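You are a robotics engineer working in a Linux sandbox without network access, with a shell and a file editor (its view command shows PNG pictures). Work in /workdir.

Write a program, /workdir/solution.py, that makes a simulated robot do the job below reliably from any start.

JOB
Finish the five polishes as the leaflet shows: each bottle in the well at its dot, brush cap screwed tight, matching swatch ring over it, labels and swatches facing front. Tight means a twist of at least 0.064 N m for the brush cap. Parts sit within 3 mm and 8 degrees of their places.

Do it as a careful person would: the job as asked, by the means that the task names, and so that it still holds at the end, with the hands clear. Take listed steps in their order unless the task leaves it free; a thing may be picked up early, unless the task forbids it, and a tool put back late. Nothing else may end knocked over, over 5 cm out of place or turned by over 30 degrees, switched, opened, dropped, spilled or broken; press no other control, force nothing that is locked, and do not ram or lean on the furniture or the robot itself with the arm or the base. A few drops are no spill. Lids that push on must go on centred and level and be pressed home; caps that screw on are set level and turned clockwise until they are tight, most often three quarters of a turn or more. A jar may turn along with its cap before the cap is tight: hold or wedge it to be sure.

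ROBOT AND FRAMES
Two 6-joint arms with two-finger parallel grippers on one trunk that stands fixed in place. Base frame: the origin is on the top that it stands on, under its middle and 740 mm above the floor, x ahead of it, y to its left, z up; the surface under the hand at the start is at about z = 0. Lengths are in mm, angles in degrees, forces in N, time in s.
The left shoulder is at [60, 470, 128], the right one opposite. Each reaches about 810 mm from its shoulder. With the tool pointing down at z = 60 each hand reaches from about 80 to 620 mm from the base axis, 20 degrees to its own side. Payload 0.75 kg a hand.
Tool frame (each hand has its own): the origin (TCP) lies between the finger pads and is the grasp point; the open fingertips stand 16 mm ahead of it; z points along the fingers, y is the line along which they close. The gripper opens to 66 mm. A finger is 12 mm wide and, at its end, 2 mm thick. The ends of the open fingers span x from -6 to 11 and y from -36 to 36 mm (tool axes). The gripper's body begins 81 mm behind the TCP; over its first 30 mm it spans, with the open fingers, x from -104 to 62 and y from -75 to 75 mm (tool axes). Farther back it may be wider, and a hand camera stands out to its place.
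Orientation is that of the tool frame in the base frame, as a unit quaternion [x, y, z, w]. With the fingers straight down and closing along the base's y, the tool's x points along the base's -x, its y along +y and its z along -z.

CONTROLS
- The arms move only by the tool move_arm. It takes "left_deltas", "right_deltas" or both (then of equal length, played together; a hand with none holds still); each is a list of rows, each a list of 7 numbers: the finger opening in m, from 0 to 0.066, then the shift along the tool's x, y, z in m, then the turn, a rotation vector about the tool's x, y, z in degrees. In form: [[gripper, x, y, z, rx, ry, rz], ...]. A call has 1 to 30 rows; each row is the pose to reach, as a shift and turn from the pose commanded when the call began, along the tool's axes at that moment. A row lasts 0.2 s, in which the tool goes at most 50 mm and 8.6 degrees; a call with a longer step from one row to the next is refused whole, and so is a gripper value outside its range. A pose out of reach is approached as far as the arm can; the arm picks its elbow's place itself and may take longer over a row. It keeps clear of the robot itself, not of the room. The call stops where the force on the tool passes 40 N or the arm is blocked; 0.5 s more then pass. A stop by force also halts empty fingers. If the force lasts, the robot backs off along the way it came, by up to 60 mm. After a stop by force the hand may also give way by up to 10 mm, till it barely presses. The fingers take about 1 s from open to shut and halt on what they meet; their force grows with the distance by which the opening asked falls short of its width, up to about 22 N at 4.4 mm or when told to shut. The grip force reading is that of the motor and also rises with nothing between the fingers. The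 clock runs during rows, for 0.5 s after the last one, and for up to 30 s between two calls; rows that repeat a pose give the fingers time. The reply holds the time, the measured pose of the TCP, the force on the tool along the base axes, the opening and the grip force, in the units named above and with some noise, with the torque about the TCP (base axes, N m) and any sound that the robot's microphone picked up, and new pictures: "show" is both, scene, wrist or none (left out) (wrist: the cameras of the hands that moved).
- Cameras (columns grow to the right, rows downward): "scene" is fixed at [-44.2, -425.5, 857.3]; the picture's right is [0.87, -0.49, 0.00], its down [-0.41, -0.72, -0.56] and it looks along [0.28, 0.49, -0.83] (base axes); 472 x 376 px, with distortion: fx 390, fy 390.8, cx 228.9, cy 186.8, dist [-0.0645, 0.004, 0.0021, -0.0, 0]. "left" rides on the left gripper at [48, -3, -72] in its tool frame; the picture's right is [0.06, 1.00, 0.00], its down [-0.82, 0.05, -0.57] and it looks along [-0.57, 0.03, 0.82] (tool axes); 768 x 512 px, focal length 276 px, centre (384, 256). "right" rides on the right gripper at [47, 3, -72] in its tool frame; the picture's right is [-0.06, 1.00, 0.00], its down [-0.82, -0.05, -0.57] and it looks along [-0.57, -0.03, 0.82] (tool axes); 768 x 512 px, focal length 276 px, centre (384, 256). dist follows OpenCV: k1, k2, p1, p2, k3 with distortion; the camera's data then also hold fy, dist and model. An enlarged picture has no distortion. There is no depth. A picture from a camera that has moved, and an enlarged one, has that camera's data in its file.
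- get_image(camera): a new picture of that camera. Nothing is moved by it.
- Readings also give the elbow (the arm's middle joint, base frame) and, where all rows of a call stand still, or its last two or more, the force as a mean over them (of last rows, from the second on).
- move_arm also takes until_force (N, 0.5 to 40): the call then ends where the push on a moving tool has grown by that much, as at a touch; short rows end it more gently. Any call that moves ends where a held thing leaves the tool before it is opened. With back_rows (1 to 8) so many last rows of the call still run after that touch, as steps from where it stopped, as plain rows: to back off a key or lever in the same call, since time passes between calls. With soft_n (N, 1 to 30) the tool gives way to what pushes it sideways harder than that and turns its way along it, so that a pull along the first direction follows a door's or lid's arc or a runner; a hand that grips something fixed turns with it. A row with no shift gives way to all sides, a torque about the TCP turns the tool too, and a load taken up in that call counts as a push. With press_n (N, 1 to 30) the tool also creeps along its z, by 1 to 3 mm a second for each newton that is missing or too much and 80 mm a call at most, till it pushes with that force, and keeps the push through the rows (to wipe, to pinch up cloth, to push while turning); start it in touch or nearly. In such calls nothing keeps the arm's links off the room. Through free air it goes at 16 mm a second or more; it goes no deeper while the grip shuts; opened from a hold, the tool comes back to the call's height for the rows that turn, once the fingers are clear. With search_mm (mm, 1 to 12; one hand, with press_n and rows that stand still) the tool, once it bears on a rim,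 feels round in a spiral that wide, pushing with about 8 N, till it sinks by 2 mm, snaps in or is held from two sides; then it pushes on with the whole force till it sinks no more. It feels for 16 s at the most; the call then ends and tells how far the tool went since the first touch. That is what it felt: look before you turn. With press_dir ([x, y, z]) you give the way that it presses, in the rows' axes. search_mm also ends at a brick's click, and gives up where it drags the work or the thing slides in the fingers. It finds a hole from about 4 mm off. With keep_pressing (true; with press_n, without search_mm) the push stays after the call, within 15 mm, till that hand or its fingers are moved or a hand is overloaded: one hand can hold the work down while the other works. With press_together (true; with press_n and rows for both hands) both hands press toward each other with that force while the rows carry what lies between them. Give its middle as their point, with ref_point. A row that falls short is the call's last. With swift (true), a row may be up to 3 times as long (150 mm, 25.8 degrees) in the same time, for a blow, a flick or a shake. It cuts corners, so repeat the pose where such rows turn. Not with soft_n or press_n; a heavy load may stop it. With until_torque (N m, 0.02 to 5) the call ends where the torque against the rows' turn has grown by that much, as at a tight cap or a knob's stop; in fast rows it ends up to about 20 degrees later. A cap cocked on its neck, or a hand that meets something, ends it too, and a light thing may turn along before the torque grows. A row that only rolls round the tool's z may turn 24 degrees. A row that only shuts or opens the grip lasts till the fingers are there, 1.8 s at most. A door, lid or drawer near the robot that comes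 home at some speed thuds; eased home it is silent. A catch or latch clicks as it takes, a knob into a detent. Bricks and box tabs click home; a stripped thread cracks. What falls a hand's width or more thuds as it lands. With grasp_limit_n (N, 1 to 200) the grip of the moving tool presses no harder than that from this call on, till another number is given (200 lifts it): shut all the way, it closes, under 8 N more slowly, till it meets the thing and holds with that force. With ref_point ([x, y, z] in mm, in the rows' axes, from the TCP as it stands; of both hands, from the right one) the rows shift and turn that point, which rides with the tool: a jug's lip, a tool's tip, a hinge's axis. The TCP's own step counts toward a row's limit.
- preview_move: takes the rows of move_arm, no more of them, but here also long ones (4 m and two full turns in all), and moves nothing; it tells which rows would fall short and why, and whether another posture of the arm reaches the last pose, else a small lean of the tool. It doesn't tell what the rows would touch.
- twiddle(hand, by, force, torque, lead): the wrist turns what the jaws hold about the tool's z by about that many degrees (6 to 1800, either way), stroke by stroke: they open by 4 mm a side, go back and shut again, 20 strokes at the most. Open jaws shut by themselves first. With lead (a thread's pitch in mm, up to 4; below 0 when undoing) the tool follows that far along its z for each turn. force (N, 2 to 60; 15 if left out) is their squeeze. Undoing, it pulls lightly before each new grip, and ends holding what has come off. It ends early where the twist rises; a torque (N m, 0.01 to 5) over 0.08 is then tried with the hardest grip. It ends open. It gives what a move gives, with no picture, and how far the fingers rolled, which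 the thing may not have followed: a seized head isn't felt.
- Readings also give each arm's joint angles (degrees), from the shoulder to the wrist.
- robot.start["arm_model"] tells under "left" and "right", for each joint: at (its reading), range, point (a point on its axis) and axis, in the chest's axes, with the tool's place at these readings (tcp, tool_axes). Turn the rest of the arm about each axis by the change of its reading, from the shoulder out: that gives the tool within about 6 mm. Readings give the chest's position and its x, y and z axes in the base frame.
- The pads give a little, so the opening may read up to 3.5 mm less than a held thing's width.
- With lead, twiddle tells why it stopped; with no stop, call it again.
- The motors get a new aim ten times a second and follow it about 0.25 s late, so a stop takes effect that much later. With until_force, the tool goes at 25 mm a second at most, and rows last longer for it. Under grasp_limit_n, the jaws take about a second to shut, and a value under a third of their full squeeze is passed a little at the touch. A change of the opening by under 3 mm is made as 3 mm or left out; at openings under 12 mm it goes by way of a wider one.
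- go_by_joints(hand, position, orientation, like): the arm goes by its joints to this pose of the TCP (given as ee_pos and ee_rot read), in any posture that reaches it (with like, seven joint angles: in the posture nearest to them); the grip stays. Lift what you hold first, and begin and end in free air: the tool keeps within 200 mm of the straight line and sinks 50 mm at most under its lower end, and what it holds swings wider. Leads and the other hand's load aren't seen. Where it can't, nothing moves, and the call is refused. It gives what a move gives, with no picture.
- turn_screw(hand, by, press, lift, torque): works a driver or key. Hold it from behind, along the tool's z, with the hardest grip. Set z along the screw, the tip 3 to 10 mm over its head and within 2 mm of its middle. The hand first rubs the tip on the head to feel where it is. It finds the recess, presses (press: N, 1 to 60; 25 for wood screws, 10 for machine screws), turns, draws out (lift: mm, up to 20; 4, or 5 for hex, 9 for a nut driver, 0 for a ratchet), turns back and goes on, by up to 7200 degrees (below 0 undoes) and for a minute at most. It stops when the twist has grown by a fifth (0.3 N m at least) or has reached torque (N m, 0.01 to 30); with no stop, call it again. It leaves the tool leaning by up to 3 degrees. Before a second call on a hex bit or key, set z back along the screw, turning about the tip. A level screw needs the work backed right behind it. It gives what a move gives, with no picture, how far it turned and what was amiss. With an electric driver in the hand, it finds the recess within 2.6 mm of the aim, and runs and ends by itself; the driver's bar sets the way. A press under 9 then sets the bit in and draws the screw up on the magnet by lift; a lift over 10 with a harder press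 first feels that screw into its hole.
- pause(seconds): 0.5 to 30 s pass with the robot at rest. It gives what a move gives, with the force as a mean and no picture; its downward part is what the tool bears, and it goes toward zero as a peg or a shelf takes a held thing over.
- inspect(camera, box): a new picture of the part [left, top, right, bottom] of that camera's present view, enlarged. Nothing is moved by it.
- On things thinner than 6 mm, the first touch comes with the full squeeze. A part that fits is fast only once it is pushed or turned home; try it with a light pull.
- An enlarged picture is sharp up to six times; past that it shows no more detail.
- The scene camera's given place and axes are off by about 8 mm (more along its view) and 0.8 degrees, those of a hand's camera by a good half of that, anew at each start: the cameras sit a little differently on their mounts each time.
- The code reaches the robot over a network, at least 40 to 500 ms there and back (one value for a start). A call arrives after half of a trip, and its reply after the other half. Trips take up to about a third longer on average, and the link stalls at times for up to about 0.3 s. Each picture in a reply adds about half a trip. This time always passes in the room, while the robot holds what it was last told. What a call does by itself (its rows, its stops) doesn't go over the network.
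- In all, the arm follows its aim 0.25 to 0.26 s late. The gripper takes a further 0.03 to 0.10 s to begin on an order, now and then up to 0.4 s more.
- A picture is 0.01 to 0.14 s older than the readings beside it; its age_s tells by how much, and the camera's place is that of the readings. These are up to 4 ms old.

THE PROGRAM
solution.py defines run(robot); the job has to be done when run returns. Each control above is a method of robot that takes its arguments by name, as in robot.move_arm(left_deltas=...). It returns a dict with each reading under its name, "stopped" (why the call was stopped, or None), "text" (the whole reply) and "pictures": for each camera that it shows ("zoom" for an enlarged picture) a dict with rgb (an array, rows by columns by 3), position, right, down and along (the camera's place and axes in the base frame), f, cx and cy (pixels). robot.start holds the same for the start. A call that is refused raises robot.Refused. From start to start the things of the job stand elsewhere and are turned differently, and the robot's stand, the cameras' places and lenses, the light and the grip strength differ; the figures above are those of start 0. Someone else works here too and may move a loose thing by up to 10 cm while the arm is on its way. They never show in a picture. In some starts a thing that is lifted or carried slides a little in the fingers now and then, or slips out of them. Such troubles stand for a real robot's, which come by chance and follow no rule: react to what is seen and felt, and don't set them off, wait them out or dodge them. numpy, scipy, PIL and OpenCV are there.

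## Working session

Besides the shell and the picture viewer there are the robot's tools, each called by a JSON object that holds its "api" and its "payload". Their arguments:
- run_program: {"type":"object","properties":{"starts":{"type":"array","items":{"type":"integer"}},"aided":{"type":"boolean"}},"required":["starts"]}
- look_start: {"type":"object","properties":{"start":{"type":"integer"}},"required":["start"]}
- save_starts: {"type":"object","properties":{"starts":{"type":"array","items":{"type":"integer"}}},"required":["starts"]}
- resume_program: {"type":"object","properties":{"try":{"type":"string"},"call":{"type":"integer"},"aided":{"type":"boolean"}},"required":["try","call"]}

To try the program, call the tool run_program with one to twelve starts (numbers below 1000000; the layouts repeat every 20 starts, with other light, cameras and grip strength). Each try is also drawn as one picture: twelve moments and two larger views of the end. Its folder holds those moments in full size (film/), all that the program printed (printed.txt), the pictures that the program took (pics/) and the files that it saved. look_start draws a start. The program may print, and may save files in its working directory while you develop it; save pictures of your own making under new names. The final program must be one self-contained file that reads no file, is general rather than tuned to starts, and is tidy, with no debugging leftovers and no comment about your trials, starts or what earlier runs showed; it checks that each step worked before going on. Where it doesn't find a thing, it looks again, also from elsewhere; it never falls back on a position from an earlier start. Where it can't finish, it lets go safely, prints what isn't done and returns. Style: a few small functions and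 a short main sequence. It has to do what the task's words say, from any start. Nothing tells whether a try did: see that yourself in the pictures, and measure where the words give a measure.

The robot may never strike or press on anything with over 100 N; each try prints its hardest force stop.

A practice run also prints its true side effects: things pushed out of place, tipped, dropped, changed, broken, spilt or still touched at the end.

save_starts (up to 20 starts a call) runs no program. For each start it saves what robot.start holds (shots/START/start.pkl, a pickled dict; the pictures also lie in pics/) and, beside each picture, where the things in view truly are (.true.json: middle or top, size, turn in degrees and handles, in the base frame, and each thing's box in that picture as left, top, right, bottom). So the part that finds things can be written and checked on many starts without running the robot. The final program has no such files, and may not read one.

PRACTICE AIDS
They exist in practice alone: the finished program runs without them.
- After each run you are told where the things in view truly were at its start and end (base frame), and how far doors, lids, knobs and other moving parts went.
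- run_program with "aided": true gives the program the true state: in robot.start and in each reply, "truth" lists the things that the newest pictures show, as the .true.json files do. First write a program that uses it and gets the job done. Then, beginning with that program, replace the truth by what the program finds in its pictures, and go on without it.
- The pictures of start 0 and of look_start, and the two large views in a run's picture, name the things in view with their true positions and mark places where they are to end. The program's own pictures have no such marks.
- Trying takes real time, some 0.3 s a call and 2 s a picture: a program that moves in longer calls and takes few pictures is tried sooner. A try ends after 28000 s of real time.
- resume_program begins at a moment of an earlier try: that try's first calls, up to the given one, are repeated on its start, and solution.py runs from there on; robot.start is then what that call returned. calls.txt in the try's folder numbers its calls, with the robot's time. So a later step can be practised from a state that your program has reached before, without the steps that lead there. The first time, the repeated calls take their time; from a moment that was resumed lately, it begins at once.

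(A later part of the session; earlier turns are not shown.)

```bash
cd /workdir && wc -l src/*.py && cat src/c_arm.py
```

```text
  293 src/a_shapes.py
  260 src/b_vision.py
  269 src/c_arm.py
  359 src/d_bench.py
  524 src/e_job.py
   42 src/z_dbg.py
 1747 total


# ---------------------------------------------------------------- arms

DOWN = frame(turn=(0, 180, 0))
WIDE_OPEN = Fingers.bulk(Fingers.open)


class Trouble(Exception):
    """A step has not gone as it should."""


def camera_of(picture):
    pose = frame(picture["position"])
    pose[:3, :3] = Rotation.from_matrix(np.c_[picture["right"], picture["down"], picture["along"]]).as_matrix()
    return pose


class Chain:
    """An arm's links. Joints: swing, upper arm from the vertical, elbow, forearm roll, wrist bend, tool roll."""
    low, high = np.array([-150, -60, 15, -150, 14, -168]), np.array([150, 79, 149, 150, 121, 168])

    def __init__(self, start, side):
        model = start["arm_model"][side]
        shoulder, elbow, wrist = np.array(model["point"])[[1, 3, 5]]
        self.shoulder = shoulder + start["chest position"]
        self.upper, self.fore, self.hand = norm(np.diff([shoulder, elbow, wrist, model["tcp"]], axis=0), axis=1)

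    def pose(self, q):
        return (frame(self.shoulder, (0, 0, q[0])) @ frame(turn=(0, q[1], 0)) @ frame((0, 0, self.upper), (0, q[2], 0))
                @ frame((0, 0, self.fore), (0, 0, q[3])) @ frame(turn=(0, q[4], 0))
                @ frame((0, 0, self.hand), (0, 0, q[5])))

    def joints(self, pose):
        x, y, z = put(pose, (0, 0, -self.hand)) - self.shoulder
        cosine = (x * x + y * y + z * z - self.upper ** 2 - self.fore ** 2) / (2 * self.upper * self.fore)
        bend = np.arccos(np.clip(cosine, -1, 1))
        lean = np.arctan2(np.hypot(x, y), z) - np.arctan2(self.fore * np.sin(bend), self.upper + self.fore * np.cos(bend))
        arm = np.degrees([np.arctan2(y, x), lean, bend])
        m = (spin(arm[0]) @ frame(turn=(0, arm[1] + arm[2], 0)))[:3, :3].T @ pose[:3, :3]
        return np.r_[arm, np.degrees([np.arctan2(m[1, 2], m[0, 2]), np.arccos(np.clip(m[2, 2], -1, 1)),
                                      np.arctan2(m[2, 1], -m[2, 0])])]

    def play(self, q):
        """How far each joint sags below its aim, and the dead band that friction adds either way."""
        x, y, _ = self.pose(q)[:3, 3] - self.shoulder
        out = np.hypot(x, y) / 500
        return np.array([0, -.95 * out, -.75 * out, 0, 0, 0]), np.array([.11, .8 * out, .42, .19, .26, .1])


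class Arm:
    """One arm with its camera. Its poses are true ones: the errors found by calibrate are taken out."""

    def __init__(self, robot, side, headroom):
        self.robot, self.side, self.sign, self.headroom = robot, side, 1 if side == "left" else -1, headroom
        self.chain = Chain(robot.start, side)
        self.errors, self.stand = np.zeros(6), np.eye(4)
        self.opening, self.held, self.hold, self.doubt = Fingers.open, None, None, 0
        self.read(robot.start)
        aim = self.chain.pose(self.q + self.chain.play(self.q)[0])
        self.aim = self.chain.joints(frame(aim[:3, 3], 5 * np.round(turn_of(aim @ DOWN) / 5)) @ DOWN)
        self.trim = np.zeros((2, 6))
        picture = robot.start["pictures"][side]
        self.given_mount = self.mount = inv(self.chain.pose(self.q)) @ camera_of(picture)
        self.lens = View(picture, np.eye(4))

    def read(self, reply):
        pose = frame(reply[self.side + "_ee_pos"])
        pose[:3, :3] = Rotation.from_quat(reply[self.side + "_ee_rot"]).as_matrix()
        self.q, self.gap, self.reply = self.chain.joints(pose), reply[self.side + "_finger_gap"], reply

    @property
    def pose(self):
        return self.posed(self.q)

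    @property
    def carried(self):
        """The pose of the part in the fingers."""
        return self.pose @ inv(self.hold)

    @property
    def load(self):
        return put(inv(self.hold), self.held.shape.corners) if self.held else np.zeros((0, 3))

    def posed(self, q):
        return self.stand @ self.chain.pose(q + self.errors)

    def joints(self, pose):
        return self.chain.joints(inv(self.stand) @ pose) - self.errors

    def leeway(self, pose):
        """Degrees left to the nearest joint limit; below 0 the pose is out of reach."""
        q = self.joints(pose)
        return min((q - Chain.low).min(), (Chain.high - q).min())

    def within_reach(self, pose):
        """The pose, its tool leaning toward the shoulder by as much as the arm needs to get there."""
        x, y, _ = pose[:3, 3] - self.chain.shoulder
        for lean in range(60):
            leaning = frame(pose[:3, 3], lean * np.array([y, -x, 0]) / np.hypot(x, y)) @ frame(-pose[:3, 3]) @ pose
            if self.joints(leaning)[2] >= Chain.low[2]:
                return leaning
        return pose

    def aloft(self, pose, load):
        """The pose raised till hand and load pass over everything on the table."""
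        return raised(pose, max(0, self.headroom() - put(pose, np.vstack([WIDE_OPEN, load]))[:, 2].min()))

    def upright(self, pose, load):
        """The pose over the same spot with the tool pointing down and its roll at the middle of its range."""
        outward = bearing(pose[:3, 3] - self.chain.shoulder)
        return self.within_reach(self.aloft(frame(pose[:3, 3], (0, 0, outward)) @ DOWN, load))

    def route(self, a, b, step=30):
        """Poses along the straight way from a to b, turning whichever way the wrist allows; None if neither does."""
        turn = b @ inv(a)
        yaw, shift = yaw_of(turn), b[:3, 3] - a[:3, 3]
        lean = turn_of(spin(-yaw) @ turn)
        for yaw in (yaw, yaw - np.copysign(360, yaw)):
            count = int(max(norm(shift) / step, np.hypot(yaw, norm(lean)) / 6.5)) + 1
            poses = [frame(a[:3, 3] + t * shift, (0, 0, t * yaw)) @ frame(turn=t * lean) @ frame(-a[:3, 3]) @ a
                     for t in np.arange(count + 1) / count]
            jumps = abs(np.diff([self.joints(pose) for pose in poses], axis=0)).max()
            if jumps < 30 and min(map(self.leeway, poses[1:])) > min(self.leeway(a), 0) - 6:
                return poses[1:]
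        return None

    def journey(self, a, b, load):
        """Poses that lead up from a, across and down to b; None if there is no such way."""
        start, end = (self.within_reach(self.aloft(pose, load)) for pose in (a, b))
        for via in ([], [start], [end], [start, end]):
            stops = [a, start, *(self.upright(pose, load) for pose in via), end, b]
            legs = [self.route(p, q) for p, q in zip(stops, stops[1:]) if abs(offset(p, q)).max() > .01]
            if None not in legs:
                return sum(legs, [])
        return None

    def travel(self, goal):
        poses = self.journey(self.pose, goal, self.load)
        if poses is None:
            raise Trouble(f"the {self.side} arm finds no way to {goal[:3, 3].round()}")
        self.follow(poses)

    def shift(self, goal, step=30, touching=False):
        """Straight to the goal."""
        self.follow(self.route(self.pose, goal, step) or [], touching)

    def follow(self, poses, touching=False):
        """Takes the tool through the poses, aiming past each by the joints' sag and friction.

        What the joints still lack at the end of a free move trims the next moves in that direction.
        """
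        for first in range(0, len(poses), 26):
            before, q, lag, aims, rising = self.q, self.q, self.aim - self.q, [], np.zeros(6, int)
            for pose in poses[first:first + 26]:
                goal = self.joints(pose)
                sag, band = self.chain.play(goal)
                rising = np.where(abs(goal - q) > .02, goal > q, rising)
                needed = sag + band * (2 * rising - 1) + self.trim[rising, range(6)]
                q, lag = goal, lag + np.clip(abs(goal - q) / .12, 0, 1) * (needed - lag)
                aims.append(q + lag)
            aim = self.aim  #DBG
            self.send(aims)
            DBG.move(self, before, aim, aims, q, touching)  #DBG
            if self.reply["stopped"]:
                raise Trouble(self.reply["stopped"])
            if not touching:
                lack = (q - self.q) * (abs(q - before) > .1)
                self.trim[rising, range(6)] += .45 * np.clip(lack, -.5, .5)
                self.trim = np.clip(self.trim + .4 * np.clip(lack - np.clip(lack, -.5, .5), -1, 1), -2, 2)

    def send(self, aims):
        start, steps = self.chain.pose(self.aim), [np.zeros(6)]
        for self.aim in aims:
            step = offset(start, self.chain.pose(self.aim))
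            if norm(step[3:] - steps[-1][3:]) > 8.4 or norm(step[:3] - steps[-1][:3]) > 49:
                steps.append((step + steps[-1]) / 2)
            steps.append(step)
        self.play_rows(steps[1:])

    def play_rows(self, steps, **options):
        rows = [[self.opening / 1000, *(float(x) / 1000 for x in step[:3]), *map(float, step[3:])] for step in steps]
        self.read(self.robot.move_arm(**{self.side + "_deltas": rows}, **options))
        if self.reply["stopped"]:
            self.aim = self.q + self.chain.play(self.q)[0]

    def settle(self, goal, within, point=(0, 0, 0)):
        """Moves to the goal, a few times if need be, till that point of the tool is this close to its place."""
        for attempt in range(5):
            miss = put(goal, point) - put(self.pose, point)
            if norm(miss[:2]) < within and abs(miss[2]) < 2.5 * within and norm(offset(goal, self.pose)[3:]) < 1:
                break
            self.shift(goal, 8)
        DBG.note('settle', attempt, put(goal, point) - put(self.pose, point))  #DBG

    def steer(self, point, target):
        """The turns of the shoulder and of the wrist that take this point of the tool to the target."""
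        def miss(turns):
            return np.r_[put(self.posed(self.q + (0, turns[0], 0, *turns[1:], 0)), point) - target, .2 * turns[1:]]

        turns = least_squares(miss, np.zeros(3)).x
        return np.array([0, turns[0], 0, 0, 0, 0]), np.array([0, 0, 0, *turns[1:], 0])

    def line_up(self, point, target):
        """Turns the wrist till the shoulder alone can take that point of the tool to the target.

        The big joints move in jerks, so that only one of them at a time keeps to a fine line.
        """
        for attempt in range(4):
            shoulder, wrist = self.steer(point, target)
            if norm((put(self.posed(self.q + shoulder), point) - target)[:2]) < .35:
                break
            self.follow([self.posed(self.q + wrist)])
        DBG.note('lined up', attempt, (put(self.posed(self.q + self.steer(point, target)[0]), point) - target)[:2], 'over', (put(self.pose, point) - target)[2])  #DBG

    def nod(self, rise):
        """Raises or lowers the tool by the shoulder alone."""
        shoulder = self.steer((0, 0, 0), raised(self.pose, rise)[:3, 3])[0]
        self.follow([self.posed(self.q + shoulder * share) for share in (.4, .7, 1)], touching=rise < 0)

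    def roll(self, angle, step, **options):
        """Turns the last joint alone. Gives the twist against a clockwise turn, in N m."""
        count = int(abs(angle) / step) + 1
        self.aim = self.aim + (0, 0, 0, 0, 0, angle)
        self.play_rows([(0, 0, 0, 0, 0, angle * (k + 1) / count) for k in range(count)], **options)
        return self.reply[self.side + "_torque"][2]

    def grip(self, opening, force=200):
        self.opening = opening
        self.play_rows(np.zeros((2, 6)), grasp_limit_n=force)

    def look(self, at=None, zoom=1):
        """A view from the hand's camera. Given points, it is enlarged round them, up to this zoom."""
        if at is None:
            picture = self.robot.get_image(camera=self.side)["pictures"][self.side]
        else:
            size = np.array(self.lens.rgb.shape[1::-1])
            pixels = self.lens.pixels(put(inv(self.pose @ self.mount), np.atleast_2d(at)))
            zoom = np.clip(min(size / (np.ptp(pixels, axis=0) + 30)), 1.1, zoom)
            half = size / zoom / 2
            middle = np.clip((pixels.min(0) + pixels.max(0)) / 2, half, size - half)
            box = [int(edge) for edge in (*(middle - half), *(middle + half))]
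            picture = self.robot.inspect(camera=self.side, box=box)["pictures"]["zoom"]
        self.q = self.chain.joints(camera_of(picture) @ inv(self.given_mount))
        view = View(picture, self.pose @ self.mount, zoom)
        view = view.without(put(self.pose, Fingers.shadow(self.gap) * (1, side, 1)) for side in (1, -1))
        DBG.view(self, view, picture)  #DBG
        return view

    def calibrate(self, sightings):
        """Finds the camera's true mount and the joints' errors from (joints, view, rack's pose) sightings.

        Gives the rack's pose.
        """
        self.mount = inv(spot_fingers([view for _, view, _ in sightings], self.given_mount)) @ self.given_mount
        seen = [(q, inv(view.camera) @ rack) for q, view, rack in sightings if rack is not None]
        rack = on_table(self.chain.pose(seen[0][0]) @ self.mount @ seen[0][1])
        slack = np.r_[1, 1, 1, 3, 3, 3, 40, 40, 3, .5, .5, 10, .4, .4, .8, .2, .2, .2]

        def misfit(x):
            mount, place = self.mount @ frame(x[12:15], x[15:]), rack @ frame(x[6:9], x[9:12])
            misses = [offset(self.chain.pose(q + x[:6]) @ mount, place @ inv(in_view)) for q, in_view in seen]
            return np.r_[(np.array(misses) / (.5, .5, .5, .15, .15, .15)).ravel(), x / slack]

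        x = least_squares(misfit, np.zeros(18), loss="soft_l1", f_scale=2).x
        DBG.note('misfit', np.sqrt((misfit(x)[:-18].reshape(-1, 6) ** 2).mean(1)))  #DBG
        self.errors, place = x[:6], rack @ frame(x[6:9], x[9:12])
        self.stand, self.mount = on_table(place) @ inv(place), self.mount @ frame(x[12:15], x[15:])
        return on_table(place)
```

```bash
cd /workdir && cat src/e_job.py
```

```text
# ---------------------------------------------------------------- handling

def over(tool, height):
    """The tool's pose drawn up by this much in the plane between its fingers."""
    up = np.array([0, 0, 1]) - tool[2, 1] * tool[:3, 1]
    return frame(up / norm(up) * height) @ tool


def aside(tool, distance):
    """The tool's pose shifted toward its camera's side, by a distance that depends on its lean, given as {lean: mm}."""
    side = tool[:3, 0] * (1, 1, 0)
    return frame(side / norm(side) * np.interp(tilt_of(tool @ DOWN), list(distance), list(distance.values()))) @ tool


def holding(arm, part):
    return -3.7 < arm.gap - part.shape.width < 3


def see_in_hand(arm, view, floor=-np.inf):
    """Measures where the part now sits between the pads. What is under the floor is hidden."""
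    part, expected, pad = arm.held, arm.carried, arm.pose @ frame(arm.held.shape.pad)
    if not holding(arm, part):
        raise Trouble(f"the {part} has slipped out")
    shape = HeldCap if part.shape is Cap else seen_as(part.shape, arm.hold @ DOWN)
    if shape is not HeldCap:
        view = copy.copy(view)
        view.clear = np.pad(np.ones(np.subtract(view.clear.shape, 6), "f4"), 3)

    def fitted(guess):
        return refine(view, shape, guess, (2, .5, 2, .7, 2, 1.5), floor, 3, .2, pad)

    poses = [pad @ frame(turn=(0, pitch, 0)) @ inv(pad) @ expected for pitch in span(20, 2)]
    shifts = grid(span(8.4, .6), [0], span(9, .6)) @ pad[:3, :3].T
    still, slid = fitted(expected), fitted(match(view, shape, poses, shifts, floor=floor, least=.2))
    pose, fit = slid if slid[1] > still[1] + .05 else still
    pose = face_swatch(view, pose, view.paint(part.colour, 12)) if shape is Ring else pose
    DBG.fit(view, shape, pose, fit, floor)  #DBG
    DBG.note('in hand', part, still[1], slid[1], offset(expected, pose))  #DBG
    if fit > .5:
        arm.hold = inv(pose) @ arm.pose
    part.pose = arm.carried


def grab(bench, arm, part, hold):
    """Takes hold of the part, after a last look at it from just above."""
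    arm.opening = Fingers.open
    for _ in range(2):
        bench.go(arm, over(part.tool(hold), 44))
        view, expected = arm.look(part.middle, 2), part.middle
        if not any(bench.see(view, part, reach, [turned(part.pose, expected, yaw) for yaw in (-7, 7)]) for reach in (8, 25)):
            part.lose(expected)
            raise Trouble(f"the {part} is no longer where it was")
        if part.shape is Bottle and norm(part.middle - expected) > 15:
            part.front_known = False
        if norm(part.middle - expected) < 9:
            break
    cost, tool = part.approach(arm, hold, bench.obstacles(part))
    if cost == np.inf:
        raise Trouble(f"there is no room for that grasp of the {part}")
    pinch(arm, part, tool, hold)
    arm.held, arm.hold = part, hold @ frame(offset(part.pose @ hold, arm.pose)[:3] * (1, 0, 1))


def pinch(arm, part, tool, hold):
    """Lowers the fingers round the part and shuts them."""
    arm.grip(part.opening)
    if norm(overhang(tool)) > .1:
        arm.shift(over(tool, 44))
    top = put(part.pose, part.shape.solids[0])[:, 2].max()
    arm.settle(over(tool, top + 4 - put(tool, (0, 0, Fingers.tip))[2]), 1.5)
    if part.lies and part.shape is Cap:
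        scoop(arm, tool, part.tool(hold))
    else:
        arm.shift(tool, 4)
        arm.settle(tool, 1)
    arm.grip(0)
    DBG.note('gap', arm.gap, offset(tool, arm.pose))  #DBG
    if not holding(arm, part):
        raise Trouble(f"the fingers have missed the {part}")


def scoop(arm, tool, righted):
    """Goes down to the ground round a lying cap. A rolled hand then rights itself, which rolls the cap off the wall."""
    arm.shift(over(tool, -1), 3, touching=True)
    DBG.note('scoop', np.degrees(np.arcsin(tool[2, 1])), offset(tool, arm.pose), arm.reply[arm.side + '_force'])  #DBG
    DBG.peek(arm)  #DBG
    if norm(overhang(tool)) > .1:
        arm.opening = Cap.width + 3
        arm.shift(frame(35 * overhang(tool)) @ righted, 3, touching=True)
        DBG.note('swept', offset(frame(35 * overhang(tool)) @ righted, arm.pose), arm.reply[arm.side + '_force'])  #DBG
        DBG.peek(arm)  #DBG


def hover(bench, arm, goal, height, zoom=2):
    """Carries the part to a little over the goal, and gives a view of both."""
    distance = {0: -20, 35: 0} if arm.held.shape is Ring else {45: 0, 65: 36}
    bench.go(arm, aside(raised(goal @ arm.hold, height), distance))
    view = arm.look(np.vstack([put(arm.pose, arm.load), put(goal, (0, 0, -25))]), zoom)
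    see_in_hand(arm, view)
    return view


def lower(arm, goal, entry, end, tries=1, point=(0, 0, 0)):
    """Lowers the part to this end height over the goal. At the entry height that point of it has to slip in.

    Further tries aim a little beside the goal, first toward the shoulder, for the arm tends to reach too far.
    """
    tool, point = goal @ arm.hold, put(inv(arm.hold), point)
    inward = bearing(arm.chain.shoulder - goal[:3, 3]) + LUCK.uniform(-4, 4) * arm.doubt
    for k in range(tries):
        aim = frame(put(spin(inward + 120 * (k - 1)), (1.7 if k else 0, 0, 0))) @ tool
        arm.shift(raised(aim, entry + 4), 6)
        arm.settle(raised(aim, entry + 4), 1, point)
        trial = max(entry - 9, end)
        arm.shift(raised(aim, trial), 3, touching=True)
        DBG.note('lowered', trial, put(arm.pose, point) - put(raised(aim, trial), point), arm.reply[arm.side + '_force'])  #DBG
        if (put(arm.pose, point) - put(aim, point))[2] < max(trial, 0) + 5:
            if trial > end:
                arm.shift(raised(tool, end), 3, touching=True)
                DBG.note('lowered', end, put(arm.pose, point) - put(raised(tool, end), point), arm.reply[arm.side + '_force'])  #DBG
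            return
    raise Trouble(f"the {arm.held} does not go in")


def release(arm):
    """Lets go, draws back and gives a view of the part."""
    part, arm.held.pose = arm.held, arm.carried
    arm.grip(part.shape.width + 10)
    arm.held = None
    return step_back(arm, part)


def step_back(arm, part):
    above = arm.within_reach(raised(arm.pose, 44))
    arm.shift(above, 8)
    arm.opening = Fingers.open
    arm.shift(arm.within_reach(aside(arm.aloft(above, arm.load), {0: 30, 35: 0})), 8)
    return arm.look(part.middle, 2)


def set_down(bench, arm, place):
    part = arm.held
    hover(bench, arm, place, 15, 1.5)
    lower(arm, place, 0, -4)
    if not bench.see(release(arm), part, 8):
        part.lose(place[:3, 3])


def pick_up(bench, part, goals):
    """Lifts the part with the hand and grasp that take it to the goals most easily, or to a place on the way."""
    bench.search([part])
    if part.pose is None:
        raise Trouble(f"the {part} is nowhere to be seen")
    bench.read_label(part)
    cost, arm, hold = np.inf, None, None
    for ends in bench.stages(part, goals):
        cost, arm, hold = min((cost, arm, hold), bench.plan(part, ends), key=cost_of)
        if cost < 60:
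            break
    if arm is None:
        raise Trouble(f"neither hand can take the {part}")
    DBG.note('PLAN', part, len(ends), cost, arm.side, 'lean', tilt_of(hold @ DOWN), arm.joints(part.tool(hold)))  #DBG
    grab(bench, arm, part, hold)
    arm.shift(arm.within_reach(over(arm.pose, 35)), 6)
    return arm


def grasp_in_place(bench, part):
    _, arm, hold = bench.plan(part, [(0, part.pose)])
    if arm is None:
        raise Trouble(f"neither hand can take the {part}")
    return arm, hold


def next_stop(bench, arm, stages):
    """The easiest end for the held part in the first of these stages that the hand can reach, and that stage."""
    for ends in stages:
        cost, end = easiest_end(arm, arm.held.shape, arm.pose, arm.hold, ends, bench.obstacles())
        if end is not None:
            DBG.note('END', cost, end[:3, 3], tilt_of(end), arm.joints(end @ arm.hold))  #DBG
            return end, ends
    raise Trouble(f"the hand can take the {arm.held} nowhere")


def fetch(bench, part, goal):
    """Gets the part into a hand that can take it to the goal, by way of the table if need be.

    Gives the arm and the goal, which for a cap is turned to suit the hand.
    """
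    goals = [(0, goal @ spin(turn)) for turn in (Cap.turns if part.shape is Cap else [0])]
    for _ in range(5):
        arm = next((arm for arm in bench.arms if arm.held is part), None) or pick_up(bench, part, goals)
        end, stage = next_stop(bench, arm, bench.stages(part, goals))
        if stage is goals:
            return arm, end
        set_down(bench, arm, end)
    raise Trouble(f"the {part} can't be brought to its place")


def recover(bench):
    """Draws the hands up from whatever they touch, and notes what they have dropped."""
    for arm in bench.arms:
        if arm.held and not holding(arm, arm.held):
            arm.held.lose(arm.pose[:3, 3])
            arm.held = None
        if not arm.held and arm.gap < 40:
            arm.grip(arm.gap + 10)
        arm.shift(arm.within_reach(arm.aloft(arm.pose, arm.load)), 8)


def leave(bench, arm):
    """Lays down what the hand still holds, and parks it."""
    part = arm.held
    if part:
        stages = ([(0, place @ spin(turn)) for place in bench.free_places(part, tilt) for turn in part.shape.turns]
                  for tilt in ((90, 65, 0) if part.shape is Cap else (0, 90)))
        set_down(bench, arm, next_stop(bench, arm, stages)[0])
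    bench.park(arm)


# ---------------------------------------------------------------- the leaflet's steps

def require(bench, arm, seen):
    """A place in the rack that isn't seen where it was has moved with the rack."""
    if not seen:
        bench.move_rack(on_table(bench.search_rack(arm)[2]))
        raise Trouble("the rack is not as it was")


def confirmed(bench, polish, part, test, view=None):
    """Tells whether the part passes the test, in the view at hand or else in one from the front."""
    if view and test(bench, view, polish):
        return True
    view = bench.look_at_front(polish)
    if test(bench, view, polish):
        return True
    if not bench.see(view, part, 8):
        part.lose(part.middle)
    return False


def bottle_sits(bench, view, polish):
    """Tells whether the view shows the bottle down in its well, its label to the front."""
    bench.see_rack(view)
    if not bench.see(view, polish.bottle, 8):
        return False
    bench.see_label(view, polish.bottle)
    DBG.note('BOTTLE', offset(bench.well(polish), polish.bottle.pose))  #DBG
    return (abs(offset(bench.well(polish), polish.bottle.pose)) < (3.5, 3.5, 3.5, 4, 4, 7)).all()


def stand_bottle(bench, polish):
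    bottle, depth = polish.bottle, Rack.half[2] - Rack.floor
    arm, goal = fetch(bench, bottle, level(bench.well(polish)))
    require(bench, arm, bench.see_rack(hover(bench, arm, goal, depth + 14, 1.3)))
    lower(arm, level(bench.well(polish)), depth, -2, tries=4)
    if not confirmed(bench, polish, bottle, bottle_sits, release(arm)):
        raise Trouble("the bottle does not sit right in its well")


def see_neck(bench, view, polish):
    """The top of the neck, as it is unless the brush tips the bottle; None if the view doesn't show the bottle."""
    well, bottle = level(bench.well(polish)), polish.bottle
    last = frame((*np.clip(offset(well, bottle.pose)[:2], -8, 8), 0), (0, 0, np.clip(yaw_of(inv(well) @ bottle.pose), -5, 5)))
    bottle.pose = well @ last
    if not bench.see(view, bottle, 6, [well]):
        return None
    return put(level(bottle.pose) if tilt_of(bottle.pose) > 2 else bottle.pose, (0, 0, Bottle.neck))


def rim_height(bench, view, polish):
    """How high the cap's rim is over the bottle's shoulder; infinite unless the view shows the cap upright there."""
    bench.see_rack(view)
    polish.cap.pose = level(bench.well(polish, Bottle.height + 5))
    seen = bench.see(view, polish.cap, 10)
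    DBG.note('RIM', offset(bench.well(polish, Bottle.height), polish.cap.pose), tilt_of(polish.cap.pose))  #DBG
    return offset(bench.well(polish, Bottle.height), polish.cap.pose)[2] if seen and tilt_of(polish.cap.pose) < 4 else np.inf


def cap_is_on(bench, view, polish):
    return rim_height(bench, view, polish) < Bottle.neck - Bottle.height - 1.5


def cap_is_down(bench, view, polish):
    return rim_height(bench, view, polish) < 3.5


def neck_aim(view, neck, felt):
    """Where to set the cap next. The heights felt so far tell the neck's depth in the view; the aim spirals out."""
    ray = (neck - view.camera[:3, 3]) / norm(neck - view.camera[:3, 3])
    higher = np.clip(np.median(felt) - neck[2], -3, 3) if felt else 0
    spiral = put(spin(137.5 * len(felt)), (.3 * np.sqrt(max(len(felt) - 3, 0)), 0, 0))
    return neck + ray * higher * ray[2] / (ray[2] ** 2 + .1) + spiral


def peck(bench, arm, polish):
    """Sets the cap lightly on the neck, again and again, till it slips over it. Its brush is in the bottle.

    Once on, the cap holds the bottle and would lift it, so the hand rises only after a look or a clear miss.
    """
    felt = []
    for _ in range(40):
        view = arm.look(put(arm.carried, [(0, 0, -30), (0, 0, 15)]), 3)
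        see_in_hand(arm, view, bench.well(polish, Bottle.neck)[2, 3])
        above = rim_over_shoulder(view, arm.carried, polish.colour) - (Bottle.neck - Bottle.height)
        DBG.note('hovering', above, 'tilt', tilt_of(arm.carried))  #DBG
        if above < -2.5:
            return
        if above < 3:
            arm.nod(9 - above)
            continue
        neck = see_neck(bench, view, polish)
        if neck is None or norm((arm.carried[:3, 3] - neck)[:2]) > 5:
            raise Trouble("the brush has missed the bottle")
        if len(felt) == 14 or tilt_of(polish.bottle.pose) > 6:
            break
        aim = neck_aim(view, neck, felt)
        if tilt_of(arm.carried) > 2.5:
            arm.shift(frame(aim + (0, 0, 9), (0, 0, yaw_of(arm.carried))) @ arm.hold, 3)
        arm.line_up(inv(arm.hold)[:3, 3], aim)
        with suppress(Trouble):
            arm.nod(aim[2] - 6 - arm.carried[2, 3])
        felt.append(arm.carried[2, 3])
        DBG.note('PECK', len(felt), arm.carried[:3, 3] - aim, 'aim', aim - neck)  #DBG
        if felt[-1] < aim[2] - 3.3:
            return
        if felt[-1] > aim[2] - 1.2:
            arm.nod(9)
    raise Trouble("the cap does not slip over the neck")


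def choose_cap(bench, polish):
    """The cap that is in a hand or on this bottle already, or else the free one that is easiest to take."""
    taken = [other.cap for other in bench.polishes if other is not polish]
    free = [cap for cap in bench.caps if cap not in taken]
    if all(cap.pose is None for cap in free):
        bench.search(free[:1])
    free = [cap for cap in free if cap.pose is not None]
    if not free:
        raise Trouble("there is no cap to be seen")
    return min(free, key=lambda cap: (cap in bench.resting() and not on_neck(bench, polish, cap), cap.lies, -cap.pose[1, 3]))


def on_neck(bench, polish, cap):
    return cap in bench.resting() and norm(offset(bench.well(polish, Bottle.neck), cap.pose)[:3]) < 14


def seat_cap(bench, polish):
    cap = polish.cap = choose_cap(bench, polish)
    if on_neck(bench, polish, cap):
        arm, hold = grasp_in_place(bench, cap)
        grab(bench, arm, cap, hold)
    else:
        arm, goal = fetch(bench, cap, level(bench.well(polish, Bottle.neck)))
        neck = see_neck(bench, hover(bench, arm, goal, Cap.brush + 9, 2.5), polish)
        require(bench, arm, neck is not None)
        goal[:3, 3] = neck
        lower(arm, goal, Cap.brush, 10, point=(0, 0, -Cap.brush))
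    peck(bench, arm, polish)
    arm.nod(min(bench.well(polish, Bottle.neck - 8)[2, 3] - arm.carried[2, 3], -1))
    if not confirmed(bench, polish, cap, cap_is_on, release(arm)):
        raise Trouble("the cap has not slipped over the neck")


def tighten(arm, tool):
    """Turns the cap clockwise, stroke by stroke, till it twists back at the fingers. Tells whether it does."""
    for _ in range(4):
        arm.settle(tool, 1)
        arm.grip(0, force=16)
        if abs(arm.gap - Cap.width) > 3.7:
            break
        twist = arm.roll(280, 10, until_torque=.09)
        DBG.note('stroke', arm.reply['stopped'], twist, arm.q[5], arm.gap, offset(tool, arm.pose)[:3])  #DBG
        tight = bool(arm.reply["stopped"]) and any(arm.roll(9, 3) > .095 for _ in range(3))
        DBG.note('  then', tight, arm.reply[arm.side + '_torque'][2], arm.q[5], arm.gap, offset(tool, arm.pose)[:3])  #DBG
        arm.grip(Cap.width + 9)
        if tight:
            return True
        arm.roll(arm.joints(tool)[5] - arm.q[5], 20)
    arm.grip(Cap.width + 9)
    return False


def screw_cap(bench, polish):
    if polish.fault and not confirmed(bench, polish, polish.cap, cap_is_on):
        seat_cap(bench, polish)
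    cap = polish.cap
    arm = min(bench.arms, key=lambda arm: norm(arm.chain.shoulder - cap.middle))

    def wound_back():
        tool = arm.within_reach(frame(cap.middle - (0, 0, Cap.height / 2)) @ grasp(Cap, 0, 0, (0, 0, 6)))
        return arm.posed(np.r_[arm.joints(tool)[:5], -150])

    arm.opening = Fingers.open
    bench.go(arm, raised(wound_back(), 42))
    require(bench, arm, bench.see(arm.look(cap.middle, 2.5), cap, 10))
    arm.grip(Cap.width + 9)
    arm.shift(wound_back(), 5)
    tight = tighten(arm, wound_back())
    view = step_back(arm, cap)
    if not (tight and confirmed(bench, polish, cap, cap_is_down, view)):
        raise Trouble("the cap is not screwed down tight")


def ring_goal(bench, polish):
    """The ring's place on the bottle's shoulder. Tightening has turned the bottle by the play that it has in its well."""
    return level(bench.well(polish, Bottle.height)) @ spin(-1.5)


def ring_is_on(bench, polish):
    """Looks from the front whether the ring lies on the bottle's shoulder, and notes how it is turned."""
    view = bench.look_at_front(polish)
    bench.see_rack(view)
    goal = ring_goal(bench, polish)
    view = view.without([put(goal, Cap.body[Cap.body[:, 2] > 0])])
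    pose, fit = track(view, Ring, view.paint(polish.colour, 12), [goal], 2.5, (2, 2, .5, .3, .3, 4), least=.3)
    white = sample(view.paint("white"), view.pixels(put(pose, grid((-11.2, 11.2), (-4, -2, 0, 2), [Ring.height])))).mean()
    DBG.note('RING', fit, white, offset(goal, pose))  #DBG
    if fit * min(1, 2 * white) < .5 or norm(offset(goal, pose)[:3]) > 4:
        return False
    polish.ring.pose = pose
    return True


def drop_ring(bench, polish):
    ring, cap = polish.ring, polish.cap
    arm, goal = fetch(bench, ring, ring_goal(bench, polish))
    require(bench, arm, bench.see(hover(bench, arm, goal, Cap.height + 13), cap))
    goal[:3, 3] = put(cap.pose, (0, 0, Cap.height)) - (0, 0, Cap.height + 1)
    lower(arm, goal, Cap.height + 1, -1, tries=3)
    release(arm)
    ring.lose(goal[:3, 3])


def turn_ring(bench, polish, angle):
    """Turns the ring clockwise where it lies. If lifted, it could jam on the cap and take the bottle along."""
    ring, cap = polish.ring, polish.cap
    arm, hold = grasp_in_place(bench, ring)
    arm.opening = Fingers.open
    bench.go(arm, over(ring.pose @ hold, 44))
    require(bench, arm, bench.see(arm.look(cap.middle, 2), cap, 10))
    ring.pose[:2, 3] = cap.middle[:2]
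    pinch(arm, ring, ring.pose @ hold, hold)
    arm.roll(angle, 3)
    arm.grip(ring.opening)
    step_back(arm, ring)


def hang_ring(bench, polish):
    ring = polish.ring
    may_be_on = ring.pose is None or ring in bench.resting() and norm(offset(ring_goal(bench, polish), ring.pose)[:2]) < 20
    if not (may_be_on and ring_is_on(bench, polish)):
        drop_ring(bench, polish)
        if not ring_is_on(bench, polish):
            raise Trouble("the ring is not down on its bottle")
    for _ in range(3):
        angle = offset(ring_goal(bench, polish), ring.pose)[5]
        if abs(angle) < 4.5:
            return
        turn_ring(bench, polish, angle)
        if not ring_is_on(bench, polish):
            break
    raise Trouble("the swatch does not face the front")


def attempt(bench, step, polish):
    """Tries the step a few times, each time with more chance in the choice of ways. Tells whether it has worked."""
    for doubt in (0, 0, 5, 10, 15):
        bench.left.doubt = bench.right.doubt = doubt
        try:
            if polish.fault:
                recover(bench)
            DBG.note('=====', step.__name__, polish.colour)  #DBG
            step(bench, polish)
            polish.fault = None
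            return True
        except (Trouble, bench.left.robot.Refused) as trouble:
            polish.fault = str(trouble)
            DBG.note('TROUBLE', trouble)  #DBG
    clear_hands(bench)
    return False


def work_through(bench, step, polishes):
    """Does the step for each polish that is in order so far. One that it fails with is put off till after the others."""
    queue = [polish for polish in polishes if polish.fault is None]
    for _ in range(3):
        queue = [polish for polish in queue if not attempt(bench, step, polish)]


def clear_hands(bench):
    for arm in bench.arms:
        for _ in range(3):
            try:
                recover(bench)
                leave(bench, arm)
                break
            except (Trouble, arm.robot.Refused) as trouble:
                print(f"The {arm.side} hand is not clear yet: {trouble}")


def run(robot):
    bench = Bench(robot)
    DBG.bench = bench  #DBG
    try:
        bench.calibrate(bench.right)
        bench.calibrate(bench.left)
        bench.note_leaflet()
        from_left = sorted(bench.polishes, key=lambda polish: -bench.well(polish)[1, 3])
        bench.search(bench.bottles)
        work_through(bench, stand_bottle, from_left[::-1])
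        bench.search(bench.caps + bench.rings)
        bench.note_holder()
        work_through(bench, seat_cap, from_left)
        work_through(bench, screw_cap, from_left[::-1])
        work_through(bench, hang_ring, from_left)
    except (Trouble, robot.Refused) as trouble:
        print(f"The job is not done: {trouble}")
    clear_hands(bench)
    for polish in bench.polishes:
        if polish.fault:
            print(f"The {polish.colour} polish is not done: {polish.fault}")
```

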